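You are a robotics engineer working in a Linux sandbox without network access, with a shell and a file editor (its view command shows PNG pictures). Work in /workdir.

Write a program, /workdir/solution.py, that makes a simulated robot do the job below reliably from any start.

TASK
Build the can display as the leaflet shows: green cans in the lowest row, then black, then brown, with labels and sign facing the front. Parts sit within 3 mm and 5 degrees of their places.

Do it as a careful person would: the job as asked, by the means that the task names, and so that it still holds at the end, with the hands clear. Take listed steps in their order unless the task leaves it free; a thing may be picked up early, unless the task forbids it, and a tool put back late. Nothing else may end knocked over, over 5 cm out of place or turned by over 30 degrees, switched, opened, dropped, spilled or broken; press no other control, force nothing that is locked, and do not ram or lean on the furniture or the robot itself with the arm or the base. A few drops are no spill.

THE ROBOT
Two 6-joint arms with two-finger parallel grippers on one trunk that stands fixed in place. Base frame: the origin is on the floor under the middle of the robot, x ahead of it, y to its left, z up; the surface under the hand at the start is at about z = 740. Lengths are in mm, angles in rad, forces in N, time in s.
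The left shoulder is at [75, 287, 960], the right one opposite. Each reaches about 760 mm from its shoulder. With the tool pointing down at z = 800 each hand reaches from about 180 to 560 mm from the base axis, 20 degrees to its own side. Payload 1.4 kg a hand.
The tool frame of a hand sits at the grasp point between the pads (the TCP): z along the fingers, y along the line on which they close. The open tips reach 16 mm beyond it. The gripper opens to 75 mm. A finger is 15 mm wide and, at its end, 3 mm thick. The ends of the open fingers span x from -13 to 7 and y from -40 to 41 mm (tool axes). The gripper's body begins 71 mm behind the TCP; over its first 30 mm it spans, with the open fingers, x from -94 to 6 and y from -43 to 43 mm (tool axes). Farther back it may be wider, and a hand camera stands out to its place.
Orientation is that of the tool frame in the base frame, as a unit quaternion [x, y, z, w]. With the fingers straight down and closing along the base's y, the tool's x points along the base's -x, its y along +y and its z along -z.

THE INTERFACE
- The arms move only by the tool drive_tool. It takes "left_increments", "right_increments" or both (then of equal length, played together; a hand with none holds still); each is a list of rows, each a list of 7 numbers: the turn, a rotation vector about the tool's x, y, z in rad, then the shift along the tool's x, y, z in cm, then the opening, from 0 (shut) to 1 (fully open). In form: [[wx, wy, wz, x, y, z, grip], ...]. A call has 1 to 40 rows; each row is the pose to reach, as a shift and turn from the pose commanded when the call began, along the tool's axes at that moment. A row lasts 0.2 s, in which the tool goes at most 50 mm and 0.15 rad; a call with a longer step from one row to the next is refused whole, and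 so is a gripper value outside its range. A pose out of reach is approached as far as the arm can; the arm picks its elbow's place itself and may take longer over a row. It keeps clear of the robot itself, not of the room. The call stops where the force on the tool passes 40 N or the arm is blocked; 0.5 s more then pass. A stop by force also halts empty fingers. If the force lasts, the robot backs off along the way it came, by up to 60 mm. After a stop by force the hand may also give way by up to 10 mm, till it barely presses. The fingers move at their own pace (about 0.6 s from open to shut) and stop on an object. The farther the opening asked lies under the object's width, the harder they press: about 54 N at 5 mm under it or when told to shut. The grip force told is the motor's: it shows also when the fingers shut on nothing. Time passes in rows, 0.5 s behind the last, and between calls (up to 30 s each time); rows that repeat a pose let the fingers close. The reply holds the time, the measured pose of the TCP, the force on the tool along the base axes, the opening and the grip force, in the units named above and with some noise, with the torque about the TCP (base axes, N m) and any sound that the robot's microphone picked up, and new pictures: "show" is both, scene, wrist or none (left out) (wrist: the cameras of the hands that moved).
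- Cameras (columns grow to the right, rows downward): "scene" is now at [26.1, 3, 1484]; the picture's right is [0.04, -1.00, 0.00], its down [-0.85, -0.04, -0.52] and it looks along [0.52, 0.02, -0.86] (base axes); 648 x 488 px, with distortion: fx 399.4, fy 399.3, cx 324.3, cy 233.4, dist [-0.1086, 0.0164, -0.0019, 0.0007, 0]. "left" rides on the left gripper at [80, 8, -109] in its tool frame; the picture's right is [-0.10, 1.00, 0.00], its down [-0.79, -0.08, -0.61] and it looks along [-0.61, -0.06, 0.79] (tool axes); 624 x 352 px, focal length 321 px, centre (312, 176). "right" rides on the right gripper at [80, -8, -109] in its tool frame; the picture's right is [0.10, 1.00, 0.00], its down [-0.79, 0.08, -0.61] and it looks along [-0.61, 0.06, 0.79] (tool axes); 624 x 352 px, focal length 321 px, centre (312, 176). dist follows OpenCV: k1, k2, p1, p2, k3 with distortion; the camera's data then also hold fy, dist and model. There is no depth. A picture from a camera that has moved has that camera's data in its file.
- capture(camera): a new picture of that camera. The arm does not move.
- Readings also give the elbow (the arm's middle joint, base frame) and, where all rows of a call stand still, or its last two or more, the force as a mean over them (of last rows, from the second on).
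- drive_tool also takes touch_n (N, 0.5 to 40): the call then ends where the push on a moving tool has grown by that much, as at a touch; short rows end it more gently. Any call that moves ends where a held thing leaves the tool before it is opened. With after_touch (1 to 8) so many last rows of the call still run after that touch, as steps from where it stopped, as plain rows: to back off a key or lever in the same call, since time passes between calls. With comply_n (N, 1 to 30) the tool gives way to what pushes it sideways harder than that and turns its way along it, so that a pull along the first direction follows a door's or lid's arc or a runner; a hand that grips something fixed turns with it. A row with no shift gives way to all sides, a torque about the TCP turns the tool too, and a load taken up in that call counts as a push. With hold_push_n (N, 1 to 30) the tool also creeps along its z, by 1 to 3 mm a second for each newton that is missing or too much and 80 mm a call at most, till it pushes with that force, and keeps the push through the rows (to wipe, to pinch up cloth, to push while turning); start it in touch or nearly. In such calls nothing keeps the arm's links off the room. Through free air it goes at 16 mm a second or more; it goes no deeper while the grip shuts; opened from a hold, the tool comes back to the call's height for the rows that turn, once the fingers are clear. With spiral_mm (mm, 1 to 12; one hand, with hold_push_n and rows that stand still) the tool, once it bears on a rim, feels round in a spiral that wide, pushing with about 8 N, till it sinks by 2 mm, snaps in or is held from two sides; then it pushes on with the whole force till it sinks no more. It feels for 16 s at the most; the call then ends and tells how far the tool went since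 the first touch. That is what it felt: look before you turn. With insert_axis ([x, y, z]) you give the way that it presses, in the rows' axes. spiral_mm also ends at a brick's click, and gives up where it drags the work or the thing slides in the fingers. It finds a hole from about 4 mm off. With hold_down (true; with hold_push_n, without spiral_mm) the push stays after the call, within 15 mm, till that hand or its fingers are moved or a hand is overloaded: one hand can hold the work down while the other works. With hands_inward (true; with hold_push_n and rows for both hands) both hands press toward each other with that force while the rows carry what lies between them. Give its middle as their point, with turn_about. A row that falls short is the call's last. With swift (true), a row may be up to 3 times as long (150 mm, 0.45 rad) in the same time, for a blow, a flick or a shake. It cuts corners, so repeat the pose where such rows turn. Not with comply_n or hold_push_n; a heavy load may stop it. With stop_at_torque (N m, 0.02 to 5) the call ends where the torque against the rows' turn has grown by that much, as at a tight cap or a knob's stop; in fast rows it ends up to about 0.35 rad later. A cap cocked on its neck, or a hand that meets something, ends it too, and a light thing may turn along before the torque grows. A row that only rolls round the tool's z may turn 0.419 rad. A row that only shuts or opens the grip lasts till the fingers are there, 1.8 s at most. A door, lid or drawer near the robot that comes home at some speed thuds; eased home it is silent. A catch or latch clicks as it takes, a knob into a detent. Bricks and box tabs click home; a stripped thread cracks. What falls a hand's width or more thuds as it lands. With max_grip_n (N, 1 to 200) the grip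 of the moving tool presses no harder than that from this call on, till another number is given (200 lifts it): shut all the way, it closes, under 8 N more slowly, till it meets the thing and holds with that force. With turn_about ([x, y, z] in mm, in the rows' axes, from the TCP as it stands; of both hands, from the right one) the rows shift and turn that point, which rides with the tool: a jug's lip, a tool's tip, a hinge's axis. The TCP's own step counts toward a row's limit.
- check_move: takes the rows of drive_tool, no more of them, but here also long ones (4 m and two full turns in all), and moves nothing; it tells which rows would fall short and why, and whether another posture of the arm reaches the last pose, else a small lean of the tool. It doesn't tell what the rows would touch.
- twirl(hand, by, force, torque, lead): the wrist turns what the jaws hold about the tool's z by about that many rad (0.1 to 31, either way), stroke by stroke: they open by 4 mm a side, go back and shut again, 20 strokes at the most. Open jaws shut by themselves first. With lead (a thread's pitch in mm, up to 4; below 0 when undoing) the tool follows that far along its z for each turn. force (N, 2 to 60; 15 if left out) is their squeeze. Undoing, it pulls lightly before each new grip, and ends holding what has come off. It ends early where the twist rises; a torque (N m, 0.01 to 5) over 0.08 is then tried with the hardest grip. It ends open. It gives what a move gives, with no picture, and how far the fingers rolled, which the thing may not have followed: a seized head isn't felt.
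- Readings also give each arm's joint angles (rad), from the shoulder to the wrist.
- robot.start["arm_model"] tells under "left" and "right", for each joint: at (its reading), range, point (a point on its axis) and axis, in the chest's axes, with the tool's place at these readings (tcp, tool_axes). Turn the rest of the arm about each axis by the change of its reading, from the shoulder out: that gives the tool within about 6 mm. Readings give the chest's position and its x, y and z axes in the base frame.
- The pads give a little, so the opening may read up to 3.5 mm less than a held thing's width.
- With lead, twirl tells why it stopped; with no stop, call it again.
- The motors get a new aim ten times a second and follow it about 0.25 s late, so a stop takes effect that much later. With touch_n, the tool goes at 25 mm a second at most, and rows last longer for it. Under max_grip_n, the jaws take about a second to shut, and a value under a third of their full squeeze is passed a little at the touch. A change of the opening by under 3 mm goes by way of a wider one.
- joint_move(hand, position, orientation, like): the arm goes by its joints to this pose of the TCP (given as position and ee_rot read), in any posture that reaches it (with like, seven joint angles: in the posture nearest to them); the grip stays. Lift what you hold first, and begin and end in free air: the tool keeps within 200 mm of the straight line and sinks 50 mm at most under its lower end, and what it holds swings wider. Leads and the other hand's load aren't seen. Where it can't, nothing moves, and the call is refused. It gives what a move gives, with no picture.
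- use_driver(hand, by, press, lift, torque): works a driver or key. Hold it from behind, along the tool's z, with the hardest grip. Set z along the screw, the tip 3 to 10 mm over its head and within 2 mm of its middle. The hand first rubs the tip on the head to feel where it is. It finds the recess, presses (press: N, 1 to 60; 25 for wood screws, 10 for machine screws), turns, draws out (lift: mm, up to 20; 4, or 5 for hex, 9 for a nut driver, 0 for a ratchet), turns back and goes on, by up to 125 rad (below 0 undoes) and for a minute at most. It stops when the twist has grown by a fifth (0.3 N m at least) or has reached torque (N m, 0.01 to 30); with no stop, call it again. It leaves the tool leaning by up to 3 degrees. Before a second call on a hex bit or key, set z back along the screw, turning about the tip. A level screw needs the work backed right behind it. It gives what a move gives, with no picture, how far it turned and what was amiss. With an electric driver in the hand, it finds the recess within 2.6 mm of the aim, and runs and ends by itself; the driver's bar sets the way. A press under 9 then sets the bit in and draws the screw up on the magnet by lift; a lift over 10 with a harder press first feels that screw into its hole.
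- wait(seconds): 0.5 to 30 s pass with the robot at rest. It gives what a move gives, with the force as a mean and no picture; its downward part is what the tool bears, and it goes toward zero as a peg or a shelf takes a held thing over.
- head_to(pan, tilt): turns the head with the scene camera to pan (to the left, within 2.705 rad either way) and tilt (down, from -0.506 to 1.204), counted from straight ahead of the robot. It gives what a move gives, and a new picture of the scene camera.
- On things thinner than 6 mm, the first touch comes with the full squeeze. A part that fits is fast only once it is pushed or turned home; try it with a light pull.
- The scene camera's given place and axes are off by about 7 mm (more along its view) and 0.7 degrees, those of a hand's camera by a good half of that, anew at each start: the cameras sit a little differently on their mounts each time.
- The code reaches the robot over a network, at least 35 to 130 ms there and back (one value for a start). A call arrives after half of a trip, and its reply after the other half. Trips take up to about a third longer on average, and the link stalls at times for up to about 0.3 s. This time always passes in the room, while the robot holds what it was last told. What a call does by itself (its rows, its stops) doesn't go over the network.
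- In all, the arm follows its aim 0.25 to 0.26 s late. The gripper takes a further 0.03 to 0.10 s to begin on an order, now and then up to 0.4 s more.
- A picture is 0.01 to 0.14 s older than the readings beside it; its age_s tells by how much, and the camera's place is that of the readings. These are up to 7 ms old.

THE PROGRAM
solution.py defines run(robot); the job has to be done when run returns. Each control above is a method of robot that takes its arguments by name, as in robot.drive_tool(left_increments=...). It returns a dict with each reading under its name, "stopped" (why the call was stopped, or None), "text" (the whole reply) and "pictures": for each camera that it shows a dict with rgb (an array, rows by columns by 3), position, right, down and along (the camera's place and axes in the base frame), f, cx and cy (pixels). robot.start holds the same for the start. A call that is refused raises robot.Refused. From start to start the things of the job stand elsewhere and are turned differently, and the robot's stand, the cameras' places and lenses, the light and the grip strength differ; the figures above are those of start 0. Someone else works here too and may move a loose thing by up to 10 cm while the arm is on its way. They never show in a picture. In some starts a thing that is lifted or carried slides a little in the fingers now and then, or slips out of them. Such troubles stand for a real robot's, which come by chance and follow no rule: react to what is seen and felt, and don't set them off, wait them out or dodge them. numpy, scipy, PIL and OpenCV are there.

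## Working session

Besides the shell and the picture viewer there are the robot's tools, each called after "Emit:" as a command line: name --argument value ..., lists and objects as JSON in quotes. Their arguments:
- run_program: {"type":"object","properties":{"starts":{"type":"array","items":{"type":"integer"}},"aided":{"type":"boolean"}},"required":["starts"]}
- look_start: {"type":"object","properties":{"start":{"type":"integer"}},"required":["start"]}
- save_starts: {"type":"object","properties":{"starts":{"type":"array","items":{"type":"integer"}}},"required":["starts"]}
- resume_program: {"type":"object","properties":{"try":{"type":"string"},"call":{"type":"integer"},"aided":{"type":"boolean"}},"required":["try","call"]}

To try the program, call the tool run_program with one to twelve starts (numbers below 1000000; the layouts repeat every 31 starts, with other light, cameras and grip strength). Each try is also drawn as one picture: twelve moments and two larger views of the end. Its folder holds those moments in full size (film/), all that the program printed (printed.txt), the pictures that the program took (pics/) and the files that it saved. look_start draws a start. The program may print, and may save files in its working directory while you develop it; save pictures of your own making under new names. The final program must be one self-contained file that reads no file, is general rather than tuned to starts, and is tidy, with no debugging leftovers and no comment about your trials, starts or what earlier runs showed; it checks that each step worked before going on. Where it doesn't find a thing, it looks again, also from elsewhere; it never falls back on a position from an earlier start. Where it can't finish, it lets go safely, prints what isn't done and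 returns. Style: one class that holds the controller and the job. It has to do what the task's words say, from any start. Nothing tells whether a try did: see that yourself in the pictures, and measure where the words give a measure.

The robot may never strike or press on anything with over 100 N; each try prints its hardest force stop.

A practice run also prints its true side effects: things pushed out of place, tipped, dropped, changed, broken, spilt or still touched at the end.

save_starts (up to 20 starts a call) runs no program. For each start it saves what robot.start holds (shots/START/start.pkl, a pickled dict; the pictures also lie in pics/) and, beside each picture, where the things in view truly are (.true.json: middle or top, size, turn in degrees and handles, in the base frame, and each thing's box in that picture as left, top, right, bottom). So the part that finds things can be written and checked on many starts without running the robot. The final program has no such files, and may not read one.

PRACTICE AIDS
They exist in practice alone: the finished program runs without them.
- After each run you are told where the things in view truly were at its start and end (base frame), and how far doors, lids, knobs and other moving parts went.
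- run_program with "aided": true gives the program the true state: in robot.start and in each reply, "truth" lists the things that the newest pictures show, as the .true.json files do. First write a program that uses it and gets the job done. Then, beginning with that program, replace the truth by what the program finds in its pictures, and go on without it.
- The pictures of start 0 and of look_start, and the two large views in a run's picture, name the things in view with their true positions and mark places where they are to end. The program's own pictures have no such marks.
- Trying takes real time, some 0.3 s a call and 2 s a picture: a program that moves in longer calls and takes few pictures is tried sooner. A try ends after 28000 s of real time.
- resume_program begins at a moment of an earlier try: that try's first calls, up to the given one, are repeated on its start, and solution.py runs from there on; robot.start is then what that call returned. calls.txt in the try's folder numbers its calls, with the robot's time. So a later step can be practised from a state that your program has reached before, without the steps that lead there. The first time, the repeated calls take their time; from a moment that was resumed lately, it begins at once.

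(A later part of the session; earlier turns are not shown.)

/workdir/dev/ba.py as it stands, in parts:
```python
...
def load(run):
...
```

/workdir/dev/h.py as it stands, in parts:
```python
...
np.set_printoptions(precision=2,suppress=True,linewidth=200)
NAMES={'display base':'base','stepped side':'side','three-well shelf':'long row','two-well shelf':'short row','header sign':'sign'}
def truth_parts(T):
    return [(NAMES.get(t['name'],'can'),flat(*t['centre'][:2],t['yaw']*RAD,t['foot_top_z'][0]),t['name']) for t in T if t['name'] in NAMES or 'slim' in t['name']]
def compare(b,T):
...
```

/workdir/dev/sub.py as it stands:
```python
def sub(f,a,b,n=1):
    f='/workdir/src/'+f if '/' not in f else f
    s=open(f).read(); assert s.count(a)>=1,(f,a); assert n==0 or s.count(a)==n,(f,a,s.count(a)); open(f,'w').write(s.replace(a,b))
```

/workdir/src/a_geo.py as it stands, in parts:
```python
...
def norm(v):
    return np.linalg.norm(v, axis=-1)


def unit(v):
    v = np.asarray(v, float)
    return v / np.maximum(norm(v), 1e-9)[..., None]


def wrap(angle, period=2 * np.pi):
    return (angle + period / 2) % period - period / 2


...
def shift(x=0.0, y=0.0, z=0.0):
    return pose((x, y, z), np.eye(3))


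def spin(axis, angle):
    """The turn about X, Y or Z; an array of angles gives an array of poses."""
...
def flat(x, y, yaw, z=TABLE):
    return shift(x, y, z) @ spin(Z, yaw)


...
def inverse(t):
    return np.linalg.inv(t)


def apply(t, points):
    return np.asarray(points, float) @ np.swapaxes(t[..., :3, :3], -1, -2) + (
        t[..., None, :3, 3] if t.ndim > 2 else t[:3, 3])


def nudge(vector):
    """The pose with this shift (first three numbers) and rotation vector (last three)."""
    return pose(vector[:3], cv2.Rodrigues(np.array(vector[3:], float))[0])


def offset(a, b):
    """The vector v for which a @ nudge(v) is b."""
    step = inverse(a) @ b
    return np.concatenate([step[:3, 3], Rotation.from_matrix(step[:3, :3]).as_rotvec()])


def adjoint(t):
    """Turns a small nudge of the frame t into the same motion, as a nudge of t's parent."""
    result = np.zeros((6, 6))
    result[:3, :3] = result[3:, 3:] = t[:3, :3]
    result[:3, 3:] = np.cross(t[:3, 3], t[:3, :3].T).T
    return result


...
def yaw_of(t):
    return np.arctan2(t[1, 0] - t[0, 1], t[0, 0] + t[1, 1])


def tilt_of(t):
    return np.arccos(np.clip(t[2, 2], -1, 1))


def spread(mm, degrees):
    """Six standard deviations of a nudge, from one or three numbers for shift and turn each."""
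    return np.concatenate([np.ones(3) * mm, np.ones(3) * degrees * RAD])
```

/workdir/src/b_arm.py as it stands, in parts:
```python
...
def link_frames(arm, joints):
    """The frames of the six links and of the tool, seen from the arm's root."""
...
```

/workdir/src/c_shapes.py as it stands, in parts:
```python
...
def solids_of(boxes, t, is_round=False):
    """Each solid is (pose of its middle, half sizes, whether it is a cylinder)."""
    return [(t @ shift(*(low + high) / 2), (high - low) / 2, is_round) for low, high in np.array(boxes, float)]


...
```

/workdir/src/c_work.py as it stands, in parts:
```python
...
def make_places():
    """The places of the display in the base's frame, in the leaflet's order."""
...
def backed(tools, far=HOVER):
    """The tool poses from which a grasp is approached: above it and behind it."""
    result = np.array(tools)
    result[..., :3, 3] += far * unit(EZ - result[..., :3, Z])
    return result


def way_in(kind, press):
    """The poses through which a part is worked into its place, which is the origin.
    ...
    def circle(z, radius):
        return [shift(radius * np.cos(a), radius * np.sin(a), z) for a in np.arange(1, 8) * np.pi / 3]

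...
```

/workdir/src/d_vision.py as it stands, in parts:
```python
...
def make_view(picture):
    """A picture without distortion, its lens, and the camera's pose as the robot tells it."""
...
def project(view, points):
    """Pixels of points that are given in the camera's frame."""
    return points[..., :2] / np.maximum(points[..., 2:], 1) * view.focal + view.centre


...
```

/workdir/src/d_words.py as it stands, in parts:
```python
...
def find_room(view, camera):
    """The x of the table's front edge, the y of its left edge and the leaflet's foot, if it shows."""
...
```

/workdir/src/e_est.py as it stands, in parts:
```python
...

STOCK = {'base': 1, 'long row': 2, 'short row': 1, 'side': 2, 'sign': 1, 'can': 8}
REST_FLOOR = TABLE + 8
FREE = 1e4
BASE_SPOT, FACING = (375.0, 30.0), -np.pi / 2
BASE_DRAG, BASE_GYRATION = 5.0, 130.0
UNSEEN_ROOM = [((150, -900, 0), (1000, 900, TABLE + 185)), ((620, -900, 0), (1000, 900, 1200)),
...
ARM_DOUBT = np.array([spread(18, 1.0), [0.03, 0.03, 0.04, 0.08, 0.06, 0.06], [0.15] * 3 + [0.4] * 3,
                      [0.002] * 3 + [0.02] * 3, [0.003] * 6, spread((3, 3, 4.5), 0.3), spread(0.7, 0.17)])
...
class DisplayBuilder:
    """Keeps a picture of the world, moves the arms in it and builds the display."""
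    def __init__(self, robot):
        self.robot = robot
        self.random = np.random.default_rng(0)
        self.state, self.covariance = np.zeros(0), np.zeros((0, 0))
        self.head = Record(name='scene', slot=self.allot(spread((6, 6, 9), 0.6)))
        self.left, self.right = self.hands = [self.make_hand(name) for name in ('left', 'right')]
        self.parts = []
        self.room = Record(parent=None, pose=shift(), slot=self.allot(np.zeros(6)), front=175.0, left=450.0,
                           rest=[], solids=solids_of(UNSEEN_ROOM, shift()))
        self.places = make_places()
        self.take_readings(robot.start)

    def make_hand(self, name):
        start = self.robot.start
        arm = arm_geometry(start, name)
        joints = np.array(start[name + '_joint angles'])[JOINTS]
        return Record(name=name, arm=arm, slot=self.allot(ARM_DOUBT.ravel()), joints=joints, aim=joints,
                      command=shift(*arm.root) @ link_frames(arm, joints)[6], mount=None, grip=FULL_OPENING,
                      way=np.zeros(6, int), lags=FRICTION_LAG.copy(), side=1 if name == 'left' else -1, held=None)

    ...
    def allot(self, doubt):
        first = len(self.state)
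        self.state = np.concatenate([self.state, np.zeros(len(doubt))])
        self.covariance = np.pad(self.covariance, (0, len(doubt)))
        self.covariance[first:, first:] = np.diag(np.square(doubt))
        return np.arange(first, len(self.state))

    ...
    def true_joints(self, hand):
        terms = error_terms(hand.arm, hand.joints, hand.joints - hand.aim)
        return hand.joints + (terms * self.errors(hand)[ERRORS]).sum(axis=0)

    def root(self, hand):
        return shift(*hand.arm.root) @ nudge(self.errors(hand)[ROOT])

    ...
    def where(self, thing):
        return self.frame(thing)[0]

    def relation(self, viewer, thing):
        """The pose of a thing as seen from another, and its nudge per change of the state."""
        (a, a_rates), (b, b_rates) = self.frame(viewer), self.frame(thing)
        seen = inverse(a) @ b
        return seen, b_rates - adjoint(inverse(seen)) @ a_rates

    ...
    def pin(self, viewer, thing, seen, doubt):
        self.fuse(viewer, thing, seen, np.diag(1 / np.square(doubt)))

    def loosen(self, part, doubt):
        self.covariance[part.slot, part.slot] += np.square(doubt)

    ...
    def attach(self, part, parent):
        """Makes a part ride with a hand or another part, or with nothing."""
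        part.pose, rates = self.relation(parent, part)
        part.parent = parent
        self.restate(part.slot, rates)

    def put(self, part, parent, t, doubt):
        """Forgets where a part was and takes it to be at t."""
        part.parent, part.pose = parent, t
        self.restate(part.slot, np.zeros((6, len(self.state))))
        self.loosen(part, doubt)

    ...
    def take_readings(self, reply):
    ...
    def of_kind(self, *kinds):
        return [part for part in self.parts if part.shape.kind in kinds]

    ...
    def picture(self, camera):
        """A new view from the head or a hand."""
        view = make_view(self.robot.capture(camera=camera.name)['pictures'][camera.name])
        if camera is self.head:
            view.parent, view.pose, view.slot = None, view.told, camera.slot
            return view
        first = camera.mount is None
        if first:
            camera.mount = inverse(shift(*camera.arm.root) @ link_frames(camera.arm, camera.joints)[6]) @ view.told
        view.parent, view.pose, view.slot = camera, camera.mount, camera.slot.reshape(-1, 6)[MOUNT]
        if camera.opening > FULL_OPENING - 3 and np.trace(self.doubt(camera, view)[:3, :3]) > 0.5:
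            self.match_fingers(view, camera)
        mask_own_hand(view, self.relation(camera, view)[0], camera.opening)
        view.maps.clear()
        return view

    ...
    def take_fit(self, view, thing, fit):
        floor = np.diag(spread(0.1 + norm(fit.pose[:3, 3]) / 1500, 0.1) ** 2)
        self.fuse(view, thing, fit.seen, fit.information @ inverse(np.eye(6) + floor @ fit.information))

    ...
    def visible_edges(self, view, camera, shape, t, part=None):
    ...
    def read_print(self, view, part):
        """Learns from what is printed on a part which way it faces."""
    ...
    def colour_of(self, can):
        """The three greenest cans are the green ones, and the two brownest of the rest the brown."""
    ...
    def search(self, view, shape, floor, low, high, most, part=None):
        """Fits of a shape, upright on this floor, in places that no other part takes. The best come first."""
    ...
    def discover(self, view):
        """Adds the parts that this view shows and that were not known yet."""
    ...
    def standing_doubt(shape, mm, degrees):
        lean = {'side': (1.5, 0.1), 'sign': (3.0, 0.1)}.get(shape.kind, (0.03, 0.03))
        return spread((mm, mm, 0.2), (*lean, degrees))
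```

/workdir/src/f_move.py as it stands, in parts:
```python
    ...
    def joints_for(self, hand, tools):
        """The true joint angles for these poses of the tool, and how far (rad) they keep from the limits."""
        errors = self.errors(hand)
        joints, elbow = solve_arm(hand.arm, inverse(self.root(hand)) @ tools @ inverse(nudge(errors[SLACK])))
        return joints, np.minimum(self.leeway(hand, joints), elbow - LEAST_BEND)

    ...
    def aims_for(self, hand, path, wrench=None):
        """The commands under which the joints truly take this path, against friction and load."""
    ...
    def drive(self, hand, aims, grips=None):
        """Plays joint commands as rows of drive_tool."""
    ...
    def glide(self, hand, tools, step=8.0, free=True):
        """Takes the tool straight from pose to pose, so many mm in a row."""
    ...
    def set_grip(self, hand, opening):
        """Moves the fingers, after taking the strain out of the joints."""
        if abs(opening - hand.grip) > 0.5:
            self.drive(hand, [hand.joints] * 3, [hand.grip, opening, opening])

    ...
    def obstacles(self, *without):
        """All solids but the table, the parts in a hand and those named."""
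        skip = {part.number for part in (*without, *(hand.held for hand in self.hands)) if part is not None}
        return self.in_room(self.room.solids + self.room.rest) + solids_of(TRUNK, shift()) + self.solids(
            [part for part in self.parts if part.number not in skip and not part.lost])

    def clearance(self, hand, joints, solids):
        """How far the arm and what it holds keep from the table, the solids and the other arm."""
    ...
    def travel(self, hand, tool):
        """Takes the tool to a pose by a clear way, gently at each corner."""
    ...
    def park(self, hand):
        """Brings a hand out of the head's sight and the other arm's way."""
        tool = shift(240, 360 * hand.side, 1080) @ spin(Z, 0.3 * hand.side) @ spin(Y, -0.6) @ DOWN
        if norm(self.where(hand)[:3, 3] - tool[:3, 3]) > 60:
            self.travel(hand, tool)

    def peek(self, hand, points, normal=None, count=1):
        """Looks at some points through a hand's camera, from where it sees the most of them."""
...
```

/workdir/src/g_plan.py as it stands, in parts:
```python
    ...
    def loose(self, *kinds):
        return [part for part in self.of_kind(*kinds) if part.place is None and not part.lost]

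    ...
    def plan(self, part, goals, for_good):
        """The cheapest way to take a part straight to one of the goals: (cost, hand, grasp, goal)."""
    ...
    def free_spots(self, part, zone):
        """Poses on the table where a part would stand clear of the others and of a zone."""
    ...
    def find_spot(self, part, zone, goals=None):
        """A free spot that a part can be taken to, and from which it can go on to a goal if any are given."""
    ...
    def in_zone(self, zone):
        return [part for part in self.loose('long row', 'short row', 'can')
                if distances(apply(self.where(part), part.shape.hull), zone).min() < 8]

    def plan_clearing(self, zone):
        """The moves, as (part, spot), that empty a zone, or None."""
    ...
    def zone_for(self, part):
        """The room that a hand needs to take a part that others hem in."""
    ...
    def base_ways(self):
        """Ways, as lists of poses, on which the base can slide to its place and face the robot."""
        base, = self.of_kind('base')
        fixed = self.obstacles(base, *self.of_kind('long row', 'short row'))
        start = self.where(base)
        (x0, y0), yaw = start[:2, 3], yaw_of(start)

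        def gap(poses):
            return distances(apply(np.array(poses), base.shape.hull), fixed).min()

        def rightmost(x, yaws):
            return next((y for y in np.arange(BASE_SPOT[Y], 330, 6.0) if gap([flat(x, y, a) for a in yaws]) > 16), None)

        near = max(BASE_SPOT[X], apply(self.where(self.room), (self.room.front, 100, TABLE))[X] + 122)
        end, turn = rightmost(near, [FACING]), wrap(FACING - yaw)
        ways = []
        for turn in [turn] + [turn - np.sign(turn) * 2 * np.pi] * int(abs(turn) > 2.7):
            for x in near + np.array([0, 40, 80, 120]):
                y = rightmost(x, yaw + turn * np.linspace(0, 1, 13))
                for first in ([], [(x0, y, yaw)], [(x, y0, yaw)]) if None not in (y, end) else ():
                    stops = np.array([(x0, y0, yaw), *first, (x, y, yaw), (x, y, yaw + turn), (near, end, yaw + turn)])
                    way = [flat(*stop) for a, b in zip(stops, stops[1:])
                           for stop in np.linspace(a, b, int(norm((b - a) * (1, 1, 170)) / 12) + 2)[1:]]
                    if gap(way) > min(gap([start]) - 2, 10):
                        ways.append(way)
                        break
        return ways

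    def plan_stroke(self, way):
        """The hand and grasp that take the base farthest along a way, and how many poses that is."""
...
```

```bash
cd /workdir && cat > src/h_job.py <<'E'

    # ---- finding the parts

    def survey(self):
        """Finds the room and all parts, and which way they face. This also calibrates both arms."""
        for hand in self.hands:
            self.park(hand)
        for pan, tilt in ((0.0, 1.02), (-0.35, 1.0), (0.35, 1.0), (0.0, 1.02)):
            self.turn_head(pan, tilt)
            view = self.look(self.head)
            self.discover(view)
            if pan == 0 and len(self.of_kind('base', 'side')) == 3:
                break
        else:
            raise RuntimeError('the base and its two sides were not found')
        self.map_room(view)
        base, = self.of_kind('base')
        self.look(self.head)
        self.peek(self.left, self.points_of([base]), count=3)
        for hand, kinds in ((self.left, ('long row', 'short row')), (self.right, ('side', 'sign')), (self.right, ('can',))):
            for _ in range(5):
                found = self.of_kind(*kinds)
                points = self.points_of(found) if found else np.array([(450.0, 330 * hand.side, TABLE)])
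                wanting = sum(STOCK[kind] for kind in kinds) - len(found)
                self.park(self.other(hand))
                view = self.peek(hand, points + self.random.normal(0, 90 * bool(wanting), 3) * (1, 1, 0), count=1 if wanting else 2)
                if not wanting:
                    break
                self.discover(view or self.look(self.head))
        for part in self.of_kind('base', 'sign'):
            self.find_front(part)

    def turn_head(self, pan, tilt):
        self.take_readings(self.robot.head_to(pan=pan, tilt=tilt))
        self.loosen(self.head, spread(1.0, 0.2))

    def map_room(self, view):
        """Notes the table's edges, the wall, the leaflet, the other goods and the panels' rest."""
        room, camera = self.room, self.where(view)
        room.parent, room.pose = Record(parent=None, pose=view.pose, slot=view.slot), inverse(camera)
        room.front, room.left, leaflet = find_room(view, camera)
        goods = min([self.where(can)[Y, 3] for can in self.of_kind('can')], default=-470.0)
        room.solids = solids_of([((-400, room.left + 10, 0), (1200, 1200, 2000)),
                                 ((150, -1000, 0), (900, goods - 46, TABLE + 28)),
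                                 ((150, -1000, 0), (900, goods - 85, TABLE + 110))], shift())
        if leaflet is not None:
            room.solids += solids_of([((0, -LEAFLET_HALF, 0), (160, LEAFLET_HALF, LEAFLET_HEIGHT))], leaflet)
        panels = self.of_kind('side', 'sign')
        middle = min((self.where(side) for side in self.of_kind('side')), key=lambda t: t[Y, 3])
        room.rest = solids_of([((-90, -60, 0), (90, 60, 20))], flat(*middle[:2, 3], yaw_of(middle)))
        for panel in panels:
            self.loosen(panel, spread((15, 1, 0), (0, 0, 0.5)))

    def points_of(self, parts):
        return np.vstack([apply(self.where(part), part.shape.hull[::3]) for part in parts])

    def find_front(self, part):
        """Looks at a part from one side and the other till its print has told which way it faces."""
        for attempt in range(6):
            if part.front > SURE_OF_FRONT:
                return
            t = self.where(part) @ spin(Z, np.pi * (attempt % 2))
            hand = self.hands[(attempt // 2 + int(t[Y, 3] - 200 * t[Y, Y] < 0)) % 2]
            self.park(self.other(hand))
            if part.shape.round:
                self.peek(hand, self.points_of([part]), unit(self.where(part)[:3, 3] - hand.arm.root) * (-1, -1, 0))
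            else:
                self.peek(hand, apply(t, part.shape.marks), -t[:3, Y])

    def refind(self, view, part, reach):
        """Looks for a part that is not where it was, within so many mm. Tells whether it was found."""
        near = self.where(part)[:2, 3]
        floor = REST_FLOOR if part.shape.pale else TABLE
        for fit in self.search(view, part.shape, floor, np.maximum(near - reach, (150, -650)), np.minimum(near + reach, (820, 650)), 1, part):
            if fit.share > 0.58:
                if part.shape.round or part.shape.symmetric:
                    period = 1e-6 if part.shape.round else np.pi
                    gap = yaw_of(self.where(part)) - yaw_of(fit.place)
                    turn = spin(Z, gap - wrap(gap, period))
                    fit.place, part.label, part.front = fit.place @ turn, 0 * part.label, 0.3 * part.front * part.shape.symmetric
                self.put(part, None, fit.place, self.standing_doubt(part.shape, 5, 3))
                part.lost = False
                fit = self.fit_part(view, part)
                if fit and fit.good:
                    self.take_fit(view, part, fit)
                    self.read_print(view, part)
                return True
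        return False

    def check_room(self):
        """Looks from the head for loose parts that someone has moved."""
        view = self.look(self.head)
        for number in view.missed:
            if self.parts[number].parent is None:
                self.refind(view, self.parts[number], 130)
        return view

    def locate(self, part):
        """Makes sure where a part is, looking from one place after another and ever farther round."""
        for attempt in range(6):
            if attempt % 3:
                hand = min(self.hands, key=lambda hand: abs(hand.arm.root[Y] - self.where(part)[Y, 3]))
                view = self.peek(hand, self.points_of([part]))
            else:
                for hand in self.hands:
                    self.park(hand)
                view = self.look(self.head)
            if view and (part.number in view.seen or self.refind(view, part, 130 if attempt < 3 else 700)):
                return
        part.lost = True
        raise RuntimeError(f'a {part.shape.kind} is not to be found')

    # ---- handling one part

    def reach_for(self, hand, part, grasp):
        """Brings the open fingers round a part, guided by the hand's camera, and shuts them on it."""
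        grasps, planned = GRASPS[part.shape.kind], self.where(part)
        tool = grasps.tools[grasp]
        self.park(self.other(hand))
        self.set_grip(hand, grasps.openings[grasp])
        self.travel(hand, backed(planned @ tool))
        for far in (HOVER, 24.0) if part.shape.kind == 'base' else (HOVER, HOVER):
            if part.number not in self.look(hand).seen and part.number not in self.check_room().seen:
                self.locate(part)
                raise RuntimeError(f'a {part.shape.kind} was not where it had been')
            moved = offset(planned @ tool, self.where(part) @ tool)
            if norm(moved[:3]) > 30 or norm(moved[3:]) > 12 * RAD:
                raise RuntimeError(f'a {part.shape.kind} was not as it had been')
            above = backed(self.where(part) @ tool, far)
            if part.shape.kind != 'base' and norm(offset(self.where(hand), above)[:3]) < 5:
                break
            self.glide(hand, [above])
            self.settle(hand, above, 1.5)
        tool = self.where(part) @ tool
        self.glide(hand, [backed(tool, 18)], 12)
        self.glide(hand, [tool], 6, free=False)
        self.drive(hand, [hand.aim] * 3, [0.0] * 3)
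        hand.width = hand.opening
        if not -5 < hand.opening - grasps.widths[grasp] < 3.5:
            self.set_grip(hand, grasps.openings[grasp])
            self.glide(hand, [backed(self.where(hand))], 12)
            self.loosen(part, self.standing_doubt(part.shape, 5, 4))
            raise RuntimeError(f'the fingers shut to {hand.width:.0f} mm, not on the {part.shape.kind}')

    def pick(self, hand, part, grasp):
        self.reach_for(hand, part, grasp)
        tool, meant = self.relation(part, hand)[0], GRASPS[part.shape.kind].tools[grasp]
        across = unit(tool[:3, Y] * (1, 1, 0)) if part.shape.round else meant[:3, Y]
        centring = (meant - tool)[:3, 3] @ across * EY, np.cross(tool[:3, Y], across) @ tool[:3, :3]
        self.put(part, hand, inverse(tool @ nudge(np.concatenate(centring))), spread(0.6, 0.7))
        hand.held, part.label = part, 0.3 * part.label
        self.glide(hand, [shift(z=22) @ self.where(hand)])
        self.watch(hand)

    def watch(self, hand, *cameras):
        """Checks that a part is still in the fingers and sees how it sits there."""
        part = hand.held
        if hand.opening < hand.width - 3:
            self.attach(part, None)
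            hand.held, part.lost = None, True
            raise RuntimeError(f'a {part.shape.kind} slipped out of the fingers')
        for mm, degrees in ((1.5, 2.0), (7.0, 10.0)):
            slip = adjoint(inverse(part.pose)) * spread((mm, 0.1, mm), (degrees / 10, degrees, degrees / 10))
            self.covariance[np.ix_(part.slot, part.slot)] += slip @ slip.T
            if [camera for camera in (hand, *cameras) if part.number in self.look(camera).seen]:
                break

    def let_go(self, hand):
        """Opens the fingers, draws the hand back and sees how the part stands."""
        part = hand.held
        self.attach(part, None)
        hand.held = None
        self.set_grip(hand, min(hand.width + (13 if part.shape.round else 22), FULL_OPENING))
        self.glide(hand, [backed(self.where(hand))], 12)
        self.loosen(part, spread(2.0, 2.0))
        return self.look(hand)

    def set_down(self, hand, spot):
        part = hand.held
        self.travel(hand, shift(z=22) @ spot @ inverse(part.pose))
        self.watch(hand)
        self.glide(hand, [shift(z=z) @ spot @ inverse(part.pose) for z in (6, -2)], 5, free=False)
        self.let_go(hand)
        stands = flat(*self.where(part)[:2, 3], yaw_of(self.where(part)), spot[Z, 3])
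        self.pin(None, part, stands, spread((FREE, FREE, 0.3), (0.3, 0.3, FREE)))

    def shunt(self, part, spot):
        """Takes a part to another spot on the table."""
        cost, hand, grasp, _ = self.plan(part, [spot], for_good=False)
        if np.isinf(cost):
            raise RuntimeError(f'a {part.shape.kind} cannot be moved aside')
        self.pick(hand, part, grasp)
        self.set_down(hand, spot)

    def miss(self, part, place):
        """How far a part is off its place: the worst of its corners in mm, and its turn in degrees."""
        t = inverse(place.pose) @ self.relation(self.base, part)[0]
        if place.kind.endswith('row') and t[X, X] < 0:
            t = t @ spin(Z, np.pi)
        turn = norm(offset(shift(), t)[3:]) / RAD
        if part.shape.round:
            t = t @ spin(Z, -yaw_of(t))
        return norm(apply(t, part.shape.hull) - part.shape.hull).max(), turn

    def insert(self, hand, place, flip):
        """Works the held part into its place, and tries again while it does not go home."""
        part = hand.held

        def tools(poses):
            return [self.where(self.base) @ place.pose @ t @ flip @ inverse(part.pose) for t in poses]

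        for attempt in range(5):
            way = way_in(place.kind, 3.0 + attempt % 2)
            way[:-1] = [shift(*self.random.normal(0, 0.5 * attempt, 2)) @ t for t in way[:-1]]
            if attempt == 0:
                self.travel(hand, *tools([shift(z=16) @ way[0]]))
                self.watch(hand, self.head)
            self.glide(hand, tools(way[:1]), 6)
            self.watch(hand)
            self.settle(hand, *tools(way[:1]), 1.0)
            self.glide(hand, tools(way[1:]), 2.5, free=False)
            self.loosen(self.base, spread((0.3, 0.3, 0), (0, 0, 0.1)))
            self.watch(hand, self.head)
            if self.miss(part, place)[0] < 3.5:
                return
            self.glide(hand, [shift(z=way[0][Z, 3] + 8) @ self.where(hand)], 5)
            self.watch(hand, self.head)
        raise RuntimeError(f'the {place.name} did not go in')

    # ---- the job

    def drag(self, hand, grasp, way):
        """Slides the pinched base along a way. What the soft arm falls behind is asked for on top."""
        tool = self.relation(self.base, hand)[0]
        poses = np.array([self.where(self.base), *way])
        steps = np.array([(*(b - a)[:2, 3], wrap(yaw_of(b) - yaw_of(a)) * BASE_GYRATION) for a, b in zip(poses, poses[1:])])
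        rub = -BASE_DRAG * unit(steps)
        forces, tools = rub * (1, 1, 0), poses[1:] @ tool
        moments = rub * EZ * BASE_GYRATION + np.cross(poses[1:, :3, 3] - tools[:, :3, 3], forces) * EZ
        path, behind = self.joints_for(hand, tools)[0], np.zeros(6)
        for first in [*range(0, len(way), 4), len(way) - 1]:
            rows = slice(first, first + 4)
            self.drive(hand, self.aims_for(hand, path[rows], np.c_[forces, moments][rows]) + behind)
            behind = np.clip(behind + 0.7 * (path[rows][-1] - self.true_joints(hand)), -0.2, 0.2)
            if norm(self.where(hand)[:3, 3] - tools[rows][-1, :3, 3]) > 45 or abs(hand.opening - hand.width) > 5:
                break
        t = self.where(hand) @ inverse(tool)
        self.put(self.base, None, flat(*t[:2, 3], yaw_of(t)), self.standing_doubt(self.base.shape, 8, 3))
        self.set_grip(hand, GRASPS['base'].openings[grasp])
        self.glide(hand, [shift(z=HOVER) @ self.where(hand)], 12)
        self.look(hand)

    def set_base(self):
        """One step towards a base that stands near and faces the robot. Tells whether it does."""
        if self.base.number not in self.check_room().seen:
            self.locate(self.base)
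        ways = self.base_ways()
        if not ways:
            raise RuntimeError('there is no room for the base')
        miss = offset(ways[0][-1], self.where(self.base))
        if norm(miss[:3]) < 22 and abs(miss[5]) < 4 * RAD:
            return True
        zones = [[solid for t in way[::-2] for solid in solids_of(self.base.shape.boxes, t)] for way in ways]
        for i in np.argsort([len(self.in_zone(zone)) + len(way) / 25 for way, zone in zip(ways, zones)]):
            moves = self.plan_clearing(zones[i])
            if moves is None:
                continue
            for part, spot in moves:
                self.shunt(part, spot)
            hand, grasp, count = self.plan_stroke(ways[i])
            if count:
                self.reach_for(hand, self.base, grasp)
                self.drag(hand, grasp, ways[i][:count])
                return False
        raise RuntimeError('the base cannot be turned')

    def fill(self, place):
        """One step towards a filled place. Tells whether it is filled."""
        self.check_room()
        for part in self.of_kind(place.kind):
            if part.lost:
                self.locate(part)
        parts = [part for part in self.loose(place.kind) if place.colour is None or self.colour_of(part) == place.colour]
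        if not parts:
            raise RuntimeError(f'no part is left for the {place.name}')
        goal = self.where(self.base) @ place.pose
        goals = [goal, goal @ spin(Z, np.pi)] if place.kind.endswith('row') else [goal]
        parts.sort(key=lambda part: norm(self.where(part)[:3, 3] - goal[:3, 3]))
        if place.kind == 'side' or self.miss(parts[0], place)[0] < 35:
            parts = parts[:1]
        for part in parts if place.colour else ():
            self.find_front(part)
        plans = [(*self.plan(part, goals, for_good=True), part) for part in parts]
        cost, hand, grasp, end, part = min(plans, key=lambda plan: plan[0])
        if cost > GOOD_PLAN:
            spots = [(*self.find_spot(other, self.display_zone(), goals), other) for other in parts]
            detour, spot, other = min(spots, key=lambda entry: entry[0])
            if detour < 2 * cost - GOOD_PLAN:
                self.shunt(other, spot)
                return False
        if np.isinf(cost):
            self.make_way(parts)
            return False
        self.pick(hand, part, grasp)
        self.insert(hand, place, inverse(goal) @ end)
        return self.accept(part, place, hand, self.let_go(hand))

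    def display_zone(self):
        return solids_of([((-160, -200, 0), (160, 140, 200))], self.where(self.base))

    def make_way(self, parts):
        """Moves aside what keeps the hand from one of these parts."""
        for part in parts:
            zone = self.zone_for(part)
            for other in self.in_zone(zone) if zone else ():
                spot = None if other is part else self.find_spot(other, zone + self.display_zone())[1]
                if spot is not None:
                    return self.shunt(other, spot)
        raise RuntimeError(f'no {parts[0].shape.kind} is within reach')

    def accept(self, part, place, hand, view):
        """Takes a part to be in its place if the cameras show that it is."""
        for attempt in range(3):
            off, turn = self.miss(part, place)
            if view and part.number in view.seen and off < 2.8 and turn < 4:
                if place.colour and self.colour_of(part) != place.colour:
                    return False
                place.part, part.place = part, place
                self.attach(part, self.base)
                quarter = round(yaw_of(inverse(place.pose) @ part.pose) / np.pi) * np.pi
                play = spread((0.6, 0.6, 0.4), (0.4, 0.4, FREE if part.shape.round else 0.3))
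                self.pin(self.base, part, place.pose @ spin(Z, quarter), play)
                return True
            self.loosen(part, spread(1.5, 2.0) * (1 + attempt))
            view = self.peek(hand, self.points_of([part])) if attempt < 2 else None
        return False

    def free_hands(self):
        """Sets down what a hand still holds, where it can be taken again."""
        for hand in self.hands:
            part = hand.held
            if part is None:
                continue
            if part.shape.pale:
                spots = [self.where(self.room) @ part.home]
            else:
                spots = self.free_spots(part, self.display_zone())
                spots = spots[self.joints_for(hand, spots @ inverse(part.pose))[1] > 0.1]
                spots = spots[self.clearance(hand, self.joints_for(hand, shift(z=22) @ spots[:300] @ inverse(part.pose))[0],
                                             self.obstacles()).argsort()[::-1][:1]]
            self.set_down(hand, spots[0])

    def persist(self, step, *arguments):
        """Repeats a step of the job till it tells that it is done."""
        for _ in range(ATTEMPTS):
            try:
                self.free_hands()
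                if step(*arguments):
                    return
            except RuntimeError as setback:
                print('Setback:', setback)
        raise RuntimeError('too many attempts')

    def build(self):
        self.survey()
        self.persist(self.set_base)
        for place in self.places:
            self.persist(self.fill, place)
        for hand in self.hands:
            self.park(hand)
E
cat > src/z_run.py <<'E'


def run(robot):
    DisplayBuilder(robot).build()
E
python3 - <<'E'
exec(open('/workdir/dev/sub.py').read())
sub('e_est.py',"FREE = 1e4\n","FREE = 1e4\nSURE_OF_FRONT, GOOD_PLAN, ATTEMPTS = 0.12, 12.0, 10\n")
sub('h_job.py',"""        base, = self.of_kind('base')
        self.look(self.head)
        self.peek(self.left, self.points_of([base]), count=3)""","""        self.base, = self.of_kind('base')
        self.look(self.head)
        self.peek(self.left, self.points_of([self.base]), count=3)""")
sub('h_job.py',"""        for panel in panels:
""","""        for panel in panels:
            panel.home = self.where(panel)
""")
sub('g_plan.py',"""        base, = self.of_kind('base')
""","""        base = self.base
""",2)
sub('e_est.py',"""        return Record(name=name, arm=arm, slot=self.allot(ARM_DOUBT.ravel()), joints=joints, aim=joints,
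                      command=shift(*arm.root) @ link_frames(arm, joints)[6], mount=None, grip=FULL_OPENING,""","""        tool = shift(*arm.root) @ link_frames(arm, joints)[6]
        return Record(name=name, arm=arm, slot=self.allot(ARM_DOUBT.ravel()), joints=joints, aim=joints, command=tool,
                      mount=inverse(tool) @ make_view(start['pictures'][name]).told, grip=FULL_OPENING,""")
sub('e_est.py',"""        first = camera.mount is None
        if first:
            camera.mount = inverse(shift(*camera.arm.root) @ link_frames(camera.arm, camera.joints)[6]) @ view.told
""","")
sub('e_est.py',"self.parts = []\n","self.parts, self.base = [], None\n")
E
cat > dev/harness.py <<'E'


# ======== dev harness
import pickle, time, traceback, os
np.set_printoptions(precision=1,suppress=True,linewidth=200)
NAMES={'display base':'base','stepped side':'side','three-well shelf':'long row','two-well shelf':'short row','header sign':'sign'}
class Proxy:
    def __init__(s,r,n=0): s.r=r; s.start=r.start; s.Refused=r.Refused; s.n=n; s.t=0; s.truth={}; s.last=None
    def __getattr__(s,k):
        f=getattr(s.r,k)
        def g(**a):
            r=f(**a); s.n+=1; s.t=r.get('t',s.t); s.last=r
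            if r.get('truth'): s.truth=r['truth']
            return r
        return g
def tparts(T):
    return [(NAMES.get(t['name'],'can'),t) for t in T if t['name'] in NAMES or 'slim' in t['name']]
def nm(p): return '%s%d'%(p.shape.kind[:4],p.number)
class Dev(DisplayBuilder):
    lv=0; fits=[]
    def say(s,*a): print('[%d %.0fs]'%(s.robot.n,s.robot.t),*a,file=s.logf,flush=True)
    def snap(s):
        d={k:v for k,v in vars(s).items() if k not in('robot','logf')}; pickle.dump(d,open('snap_%d.pkl'%s.robot.n,'wb'))
    def fit_part(s,v,p):
        f=super().fit_part(v,p)
        if f: s.fits.append((p,f))
        return f
    def look(s,c):
        s.fits=[]; v=super().look(c); L={p.number:(p,f) for p,f in s.fits}
        held=[h.held for h in s.hands if h.held is not None]
        s.say('  look',c.name,len(v.seen),'seen;',*['%s%s%.2f/%.2f/%.0f'%(nm(p),':' if f.good else '*',f.share,f.lead,f.surprise) for p,f in L.values() if not f.good or p in held])
        vars(v).pop('solids',None); im=np.clip(v.image*np.where(v.mask,1,.6)[...,None],0,255).astype(np.uint8)[:,:,::-1]; k=1.5
        im=cv2.resize(im,None,fx=k,fy=k,interpolation=cv2.INTER_CUBIC); C=s.where(v)
        for p in s.parts:
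            if p.lost: continue
            t=s.where(p); e=s.visible_edges(v,C,p.shape,t,p); col=(0,255,0) if p.number in v.seen else (0,0,255) if p.number in v.missed else (255,0,255)
            for u in project(v,apply(inverse(C)@t,e[:,0])): cv2.circle(im,tuple(np.round(((u+.5)*k-.5)*16).astype(int)),11,col,-1,cv2.LINE_AA,4)
        im=im[::-1,::-1].copy() if v.parent is not None else im; cv2.putText(im,str(s.robot.n),(5,25),0,.8,(0,255,255),2)
        cv2.imwrite('v%04d.jpg'%s.robot.n,im,[1,88]); return v
    def truth_of(s,p):
        c=[t for k,t in tparts(s.robot.truth) if k==p.shape.kind]
        if not c: return None
        w=apply(s.where(p),p.shape.boxes.reshape(-1,3)); w=(w.min(0)+w.max(0))/2; t=min(c,key=lambda t:norm(w-t['centre']))
        return t if norm(w-t['centre'])<60 else None
    def tell(s,p):
        t=s.truth_of(p); w=s.where(p)
        return '%s est %s yaw %.1f tilt %.1f'%(nm(p),w[:3,3],yaw_of(w)/RAD,tilt_of(w)/RAD)+('' if t is None else ' TRUE %s %s %s z%s'%(t['centre'],t['yaw'],t['tilt'],t['foot_top_z']))
    def persist(s,step,*a):
        s.snap(); s.say('STEP',a[0].name if a else step.__name__); super().persist(step,*a)
    def free_hands(s):
        s.snap(); super().free_hands()
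    def reach_for(s,h,p,g):
        G=GRASPS[p.shape.kind]; s.say(' reach',h.name,s.tell(p),'grasp',g,G.tools[g][:3,3],'tilt %.0f'%(180-tilt_of(G.tools[g])/RAD))
        super().reach_for(h,p,g); v=offset(G.tools[g],s.relation(p,h)[0]); s.say('  shut %.1f off'%h.opening,v[:3],v[3:]/RAD)
    def settle(s,h,t,w):
        n=s.robot.n; a=offset(s.where(h),t); super().settle(h,t,w); v=offset(s.where(h),t); s.say('  settle',s.robot.n-n,'%.1f'%norm(a[:3]),v[:3],v[3:]/RAD)
    def miss(s,p,pl):
        m=super().miss(p,pl)
        if m[0]<35:
            t=inverse(pl.pose)@s.relation(s.base,p)[0]; v=offset(shift(),t@spin(Z,np.pi*(t[0,0]<0))); s.say('  miss %s %.1f %.1f'%(nm(p),*m),v[:3],v[3:]/RAD,s.tell(p).partition('TRUE')[2])
        return m
    def let_go(s,h):
        p=h.held; v=super().let_go(h); s.say(' let go',s.tell(p)); return v
    def shunt(s,p,spot): s.say(' shunt',nm(p),spot[:2,3],'%.0f'%(yaw_of(spot)/RAD)); super().shunt(p,spot)
    def insert(s,h,pl,f): s.snap(); s.say(' insert',pl.name); super().insert(h,pl,f)
    def drag(s,h,g,way):
        s.snap(); s.say(' drag',len(way),way[-1][:2,3],'%.0f'%(yaw_of(way[-1])/RAD)); super().drag(h,g,way); s.say(' dragged',s.tell(s.base))
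    def survey(s):
        super().survey(); s.say('surveyed',len(s.parts),'room %.0f %.0f'%(s.room.front,s.room.left),*['%s:%.2f'%(nm(p),p.front) for p in s.parts if p.front],*[s.colour_of(p) for p in s.of_kind('can')])
_print=print
def start_dev(robot,snap=None):
    global print
    if snap:
        b=Dev.__new__(Dev); vars(b).update(pickle.load(open('/workdir/runs/%s/snap_%d.pkl'%snap,'rb'))); b.robot=Proxy(robot,snap[1])
        for p in b.parts: p.shape=SHAPES[p.shape.kind]
        for old,new in zip(b.places,make_places()): old.pose=new.pose
    else: b=Dev(Proxy(robot))
    b.logf=open('log.txt','w')
    def print(*a,**k):
        if not k: b.say('PRINT',*a); _print('[%d]'%b.robot.n,*a)
        else: _print(*a,**k)
    return b
def run(robot):
    b=start_dev(robot,globals().get('SNAP'))
    try: main(b)
    except Exception: b.say(traceback.format_exc()); _print(traceback.format_exc()[-600:])
    b.snap(); _print('calls',b.robot.n,'t',b.robot.t,'placed',sum(p.part is not None for p in b.places))
E
cat > dev/mk.sh <<'E'
#!/bin/bash
# usage: mk.sh 'python code defining main(b) [and SNAP]'
cd /workdir; { cat src/*.py dev/harness.py; echo "$1"; } > solution.py; python3 -m py_compile solution.py
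E
chmod +x dev/mk.sh; dev/mk.sh "
def main(b):
    b.survey()
    pickle.dump(b.robot.truth,open('truth.pkl','wb'))
"
```

```text
(no output)
```

Emit:
run_program --starts '[1,4,6,7]' --aided true

```text
start 1: the program ran to its end; ended at 94 s after 34 calls; force stops 0; side effects: none; picture: runs/012_start1/film.png
truly, at the start (base frame, mm): display base middle [380.0, -2.0, 752.0], turned -90.0 degrees; stepped side middle [523.0, -192.0, 835.0], turned 2.0 degrees; stepped side middle [525.0, -237.0, 835.0], turned 2.0 degrees; three-well shelf middle [326.0, 309.0, 746.0], turned -91.0 degrees; slim sweet corn tuna can middle [345.0, -257.0, 768.0], turned -143.0 degrees; slim sweet corn tuna can middle [388.0, -437.0, 768.0], turned -65.0 degrees; slim sweet corn tuna can middle [610.0, -350.0, 768.0], turned -18.0 degrees; three-well shelf middle [419.0, 303.0, 746.0], turned -94.0 degrees; slim hot pepper tuna can middle [283.0, -469.0, 768.0], turned -145.0 degrees; slim hot pepper tuna can middle [487.0, -353.0, 768.0], turned -47.0 degrees; slim hot pepper tuna can middle [556.0, -447.0, 768.0], turned -128.0 degrees; two-well shelf middle [552.0, 295.0, 746.0], turned -81.0 degrees; slim sweet pepper tuna can middle [398.0, -354.0, 768.0], turned -29.0 degrees; slim sweet pepper tuna can middle [471.0, -437.0, 768.0], turned -125.0 degrees; header sign middle [527.0, -282.0, 778.0], turned -178.0 degrees; tuna fillet tin middle [290.0, -580.0, 753.0], turned -87.0 degrees
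truly, at the end (base frame, mm): display base middle [380.0, -2.0, 752.0], turned -90.0 degrees; stepped side middle [523.0, -192.0, 835.0], turned 2.0 degrees; stepped side middle [525.0, -237.0, 835.0], turned 2.0 degrees; three-well shelf middle [326.0, 309.0, 746.0], turned -91.0 degrees; slim sweet corn tuna can middle [345.0, -257.0, 768.0], turned -143.0 degrees; slim sweet corn tuna can middle [388.0, -437.0, 768.0], turned -65.0 degrees; slim sweet corn tuna can middle [610.0, -350.0, 768.0], turned -18.0 degrees; three-well shelf middle [444.0, 274.0, 746.0], turned -94.0 degrees; slim hot pepper tuna can middle [283.0, -469.0, 768.0], turned -145.0 degrees; slim hot pepper tuna can middle [487.0, -353.0, 768.0], turned -47.0 degrees; slim hot pepper tuna can middle [556.0, -447.0, 768.0], turned -128.0 degrees; two-well shelf middle [552.0, 295.0, 746.0], turned -81.0 degrees; slim sweet pepper tuna can middle [398.0, -354.0, 768.0], turned -29.0 degrees; slim sweet pepper tuna can middle [471.0, -437.0, 768.0], turned -125.0 degrees; header sign middle [527.0, -282.0, 778.0], turned -178.0 degrees; tuna fillet tin middle [290.0, -580.0, 753.0], turned -87.0 degrees
calls 34 t 93.9 placed 0

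start 4: the program ran to its end; ended at 59 s after 24 calls; force stops 0; side effects: none; picture: runs/012_start4/film.png
truly, at the start (base frame, mm): display base middle [496.0, 87.0, 752.0], turned -95.0 degrees; stepped side middle [495.0, -90.0, 835.0], turned 1.0 degrees; stepped side middle [496.0, -135.0, 835.0], turned 1.0 degrees; three-well shelf middle [369.0, 389.0, 746.0], turned -98.0 degrees; slim sweet corn tuna can middle [316.0, -223.0, 768.0], turned -122.0 degrees; slim sweet corn tuna can middle [425.0, -343.0, 768.0], turned -87.0 degrees; slim sweet corn tuna can middle [729.0, -232.0, 768.0], turned -57.0 degrees; three-well shelf middle [469.0, 406.0, 746.0], turned -88.0 degrees; slim hot pepper tuna can middle [348.0, -377.0, 768.0], turned 168.0 degrees; slim hot pepper tuna can middle [571.0, -257.0, 768.0], turned -77.0 degrees; slim hot pepper tuna can middle [655.0, -348.0, 768.0], turned -118.0 degrees; two-well shelf middle [560.0, 391.0, 746.0], turned -90.0 degrees; slim sweet pepper tuna can middle [418.0, -259.0, 768.0], turned -50.0 degrees; slim sweet pepper tuna can middle [525.0, -355.0, 768.0], turned -147.0 degrees; header sign middle [497.0, -180.0, 778.0], turned -179.0 degrees; tuna fillet tin middle [340.0, -480.0, 753.0], turned -87.0 degrees
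truly, at the end (base frame, mm): display base middle [496.0, 87.0, 752.0], turned -95.0 degrees; stepped side middle [495.0, -90.0, 835.0], turned 1.0 degrees; stepped side middle [496.0, -135.0, 835.0], turned 1.0 degrees; three-well shelf middle [369.0, 389.0, 746.0], turned -98.0 degrees; slim sweet corn tuna can middle [316.0, -223.0, 768.0], turned -122.0 degrees; slim sweet corn tuna can middle [425.0, -343.0, 768.0], turned -87.0 degrees; slim sweet corn tuna can middle [729.0, -232.0, 768.0], turned -57.0 degrees; three-well shelf middle [469.0, 406.0, 746.0], turned -88.0 degrees; slim hot pepper tuna can middle [348.0, -377.0, 768.0], turned 168.0 degrees; slim hot pepper tuna can middle [571.0, -257.0, 768.0], turned -77.0 degrees; slim hot pepper tuna can middle [655.0, -348.0, 768.0], turned -118.0 degrees; two-well shelf middle [560.0, 391.0, 746.0], turned -90.0 degrees; slim sweet pepper tuna can middle [418.0, -259.0, 768.0], turned -50.0 degrees; slim sweet pepper tuna can middle [525.0, -355.0, 768.0], turned -147.0 degrees; header sign middle [497.0, -180.0, 778.0], turned -179.0 degrees; panel rest middle [496.0, -135.0, 750.0], turned -89.0 degrees
calls 24 t 59.3 placed 0

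start 6: the program ran to its end; ended at 63 s after 27 calls; force stops 0; side effects: none; picture: runs/012_start6/film.png
truly, at the start (base frame, mm): display base middle [378.0, 50.0, 752.0], turned -85.0 degrees; stepped side middle [435.0, -140.0, 835.0], turned 0.0 degrees; stepped side middle [435.0, -185.0, 835.0], turned 0.0 degrees; three-well shelf middle [299.0, 351.0, 746.0], turned 95.0 degrees; slim sweet corn tuna can middle [305.0, -305.0, 768.0], turned -125.0 degrees; slim sweet corn tuna can middle [390.0, -424.0, 768.0], turned -83.0 degrees; slim sweet corn tuna can middle [657.0, -297.0, 768.0], turned -25.0 degrees; three-well shelf middle [452.0, 340.0, 746.0], turned -91.0 degrees; slim hot pepper tuna can middle [305.0, -401.0, 768.0], turned -56.0 degrees; slim hot pepper tuna can middle [487.0, -309.0, 768.0], turned -15.0 degrees; slim hot pepper tuna can middle [654.0, -382.0, 768.0], turned -110.0 degrees; two-well shelf middle [650.0, 352.0, 746.0], turned -86.0 degrees; slim sweet pepper tuna can middle [388.0, -305.0, 768.0], turned -45.0 degrees; slim sweet pepper tuna can middle [512.0, -387.0, 768.0], turned -126.0 degrees; header sign middle [435.0, -230.0, 778.0], turned -180.0 degrees; tuna fillet tin middle [290.0, -530.0, 753.0], turned -87.0 degrees
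truly, at the end (base frame, mm): display base middle [378.0, 50.0, 752.0], turned -85.0 degrees; stepped side middle [435.0, -140.0, 835.0], turned 0.0 degrees; stepped side middle [435.0, -185.0, 835.0], turned 0.0 degrees; three-well shelf middle [299.0, 351.0, 746.0], turned 95.0 degrees; slim sweet corn tuna can middle [305.0, -305.0, 768.0], turned -125.0 degrees; slim sweet corn tuna can middle [390.0, -424.0, 768.0], turned -83.0 degrees; slim sweet corn tuna can middle [657.0, -297.0, 768.0], turned -25.0 degrees; three-well shelf middle [452.0, 340.0, 746.0], turned -91.0 degrees; slim hot pepper tuna can middle [305.0, -401.0, 768.0], turned -56.0 degrees; slim hot pepper tuna can middle [487.0, -309.0, 768.0], turned -15.0 degrees; slim hot pepper tuna can middle [654.0, -382.0, 768.0], turned -110.0 degrees; two-well shelf middle [650.0, 352.0, 746.0], turned -86.0 degrees; slim sweet pepper tuna can middle [388.0, -305.0, 768.0], turned -45.0 degrees; slim sweet pepper tuna can middle [512.0, -387.0, 768.0], turned -126.0 degrees; header sign middle [435.0, -230.0, 778.0], turned -180.0 degrees; panel rest middle [435.0, -185.0, 750.0], turned -90.0 degrees
calls 27 t 62.5 placed 0

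start 7: the program ran to its end; ended at 83 s after 35 calls; force stops 0; side effects: none; picture: runs/012_start7/film.png
truly, at the start (base frame, mm): display base middle [344.0, 6.0, 752.0], turned -89.0 degrees; stepped side middle [362.0, -184.0, 835.0], turned 4.0 degrees; stepped side middle [365.0, -229.0, 835.0], turned 4.0 degrees; three-well shelf middle [234.0, 312.0, 746.0], turned -89.0 degrees; slim sweet corn tuna can middle [235.0, -366.0, 768.0], turned -88.0 degrees; slim sweet corn tuna can middle [334.0, -461.0, 768.0], turned -61.0 degrees; slim sweet corn tuna can middle [558.0, -311.0, 768.0], turned -47.0 degrees; three-well shelf middle [353.0, 324.0, 746.0], turned -90.0 degrees; slim hot pepper tuna can middle [214.0, -474.0, 768.0], turned 5.0 degrees; slim hot pepper tuna can middle [438.0, -349.0, 768.0], turned -49.0 degrees; slim hot pepper tuna can middle [571.0, -417.0, 768.0], turned -125.0 degrees; two-well shelf middle [464.0, 308.0, 746.0], turned -92.0 degrees; slim sweet pepper tuna can middle [331.0, -366.0, 768.0], turned -40.0 degrees; slim sweet pepper tuna can middle [430.0, -451.0, 768.0], turned -113.0 degrees; header sign middle [368.0, -274.0, 778.0], turned -176.0 degrees; panel rest middle [365.0, -229.0, 750.0], turned -86.0 degrees
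truly, at the end (base frame, mm): display base middle [344.0, 6.0, 752.0], turned -89.0 degrees; stepped side middle [362.0, -184.0, 835.0], turned 4.0 degrees; stepped side middle [365.0, -229.0, 835.0], turned 4.0 degrees; three-well shelf middle [234.0, 312.0, 746.0], turned -89.0 degrees; slim sweet corn tuna can middle [235.0, -366.0, 768.0], turned -88.0 degrees; slim sweet corn tuna can middle [334.0, -461.0, 768.0], turned -61.0 degrees; slim sweet corn tuna can middle [558.0, -311.0, 768.0], turned -47.0 degrees; three-well shelf middle [353.0, 324.0, 746.0], turned -90.0 degrees; slim hot pepper tuna can middle [214.0, -474.0, 768.0], turned 5.0 degrees; slim hot pepper tuna can middle [438.0, -349.0, 768.0], turned -49.0 degrees; slim hot pepper tuna can middle [571.0, -417.0, 768.0], turned -125.0 degrees; two-well shelf middle [464.0, 308.0, 746.0], turned -92.0 degrees; slim sweet pepper tuna can middle [331.0, -366.0, 768.0], turned -40.0 degrees; slim sweet pepper tuna can middle [430.0, -451.0, 768.0], turned -113.0 degrees; header sign middle [368.0, -274.0, 778.0], turned -176.0 degrees; panel rest middle [365.0, -229.0, 750.0], turned -86.0 degrees
calls 35 t 83.0 placed 0
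```

```bash
cd /workdir; cat runs/012_start1/log.txt runs/012_start7/log.txt | cut -c1-200; tail -qn1 runs/012_start[46]/log.txt; ls runs/012_start1; cat > dev/mo.py <<'E'
import sys,glob,cv2,numpy as np
# mo.py run cols scale n1 n2 ... (a-b ranges)
d='/workdir/runs/'+sys.argv[1]; cols=int(sys.argv[2]); k=float(sys.argv[3]); F={int(f[-8:-4]):f for f in glob.glob(d+'/v*.jpg')}; sel=[]
for a in sys.argv[4:]:
    lo,hi=(a.split('-')*2)[:2] if '-' not in a else a.split('-'); sel+=[F[n] for n in sorted(F) if int(lo)<=n<=int(hi)]
ims=[]
for f in sel:
    im=cv2.imread(f)
    if im.shape[0]>600: n=im[:32,:90].copy(); im=im[130:658,60:996].copy(); im[:32,:90]=n
    ims.append(cv2.resize(im,None,fx=k,fy=k,interpolation=cv2.INTER_AREA))
while len(ims)%cols: ims.append(ims[0]*0)
cv2.imwrite('/workdir/dev/a.png',np.vstack([np.hstack(ims[i:i+cols]) for i in range(0,len(ims),cols)]))
E
python3 dev/mo.py 012_start1 4 .5 0-99
```

```text
[4 7s]   look scene 0 seen;
[5 7s]   look scene 15 seen;
[7 19s]   look left 3 seen;
[9 25s]   look left 6 seen; sign6*0.35/1.00/1
[11 29s]   look left 4 seen;
[13 36s]   look left 2 seen; long2*0.04/1.00/0
[15 39s]   look left 5 seen; long2*0.09/1.00/1
[18 45s]   look right 2 seen; side5*0.35/0.08/6 sign6*0.09/1.00/0 can14*0.13/0.08/2
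[20 49s]   look right 1 seen; side5*0.18/1.00/0 sign6*0.15/1.00/0 can8*0.25/1.00/0 can14*0.04/1.00/0 can9*0.16/1.00/1 can12*0.28/1.00/1 can10*0.22/0.01/0
[22 54s]   look right 0 seen; can13*0.14/0.03/1 can10*0.15/0.00/4 can8*0.20/0.05/3 can12*0.13/0.02/1 sign6*0.43/0.02/1 can9*0.06/0.00/2 can11*0.03/1.00/0 side5*0.28/0.05/18
[24 61s]   look right 1 seen; can14*0.13/0.01/0 can12*0.09/0.01/1 can10*0.23/0.04/1 can8*0.18/0.04/2 can9*0.12/1.00/1 can13*0.07/0.03/1
[27 72s]   look right 0 seen; base0*0.17/0.00/3 shor3*0.22/0.06/8
[29 79s]   look right 0 seen; base0*0.42/0.01/6 long2*0.30/0.03/7 long1*0.34/0.03/6 shor3*0.19/1.00/0
[32 88s]   look left 8 seen;
[34 94s]   look left 1 seen; long2*0.06/1.00/0
[34 94s] surveyed 15 room 203 462 base0:0.21 sign6:0.13 can7:0.40 can8:0.14 can9:0.15 can10:0.13 can11:0.55 can12:0.09 can13:0.09 can14:0.11 black brown green black green brown black green
[4 6s]   look scene 0 seen;
[5 6s]   look scene 15 seen;
[7 19s]   look left 5 seen;
[9 22s]   look left 5 seen; can9*0.24/1.00/0 can8*0.22/1.00/0
[11 25s]   look left 3 seen;
[13 34s]   look left 3 seen;
[15 37s]   look left 3 seen;
[18 43s]   look right 8 seen;
[20 47s]   look right 11 seen;
[22 51s]   look right 10 seen;
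[24 55s]   look right 7 seen;
[27 62s]   look left 5 seen;
[29 67s]   look left 5 seen;
[32 76s]   look right 4 seen;
[35 83s]   look left 5 seen;
[35 83s] surveyed 15 room 193 458 base0:0.19 sign6:0.64 can7:0.51 can8:0.51 can9:0.83 can10:0.38 can11:0.90 can12:1.40 can13:0.47 can14:0.44 black green brown green brown black black green
[24 59s] surveyed 15 room 250 548 base0:0.14 sign6:0.81 can7:0.17 can8:0.82 can9:0.70 can10:0.84 can11:0.71 can12:0.51 can13:0.77 can14:0.75 black brown green green black brown black green
[27 62s] surveyed 15 room 206 515 base0:0.23 sign6:0.22 can7:0.11 can8:0.13 can9:0.05 can10:0.14 can11:0.11 can12:0.02 can13:0.13 can14:0.12 black green green black black brown brown green
calls.txt
film
film.png
log.txt
pics
printed.txt
snap_34.pkl
solution.py
truth.pkl
v0004.jpg
v0005.jpg
v0007.jpg
v0009.jpg
v0011.jpg
v0013.jpg
v0015.jpg
v0018.jpg
v0020.jpg
v0022.jpg
v0024.jpg
v0027.jpg
v0029.jpg
v0032.jpg
v0034.jpg
```

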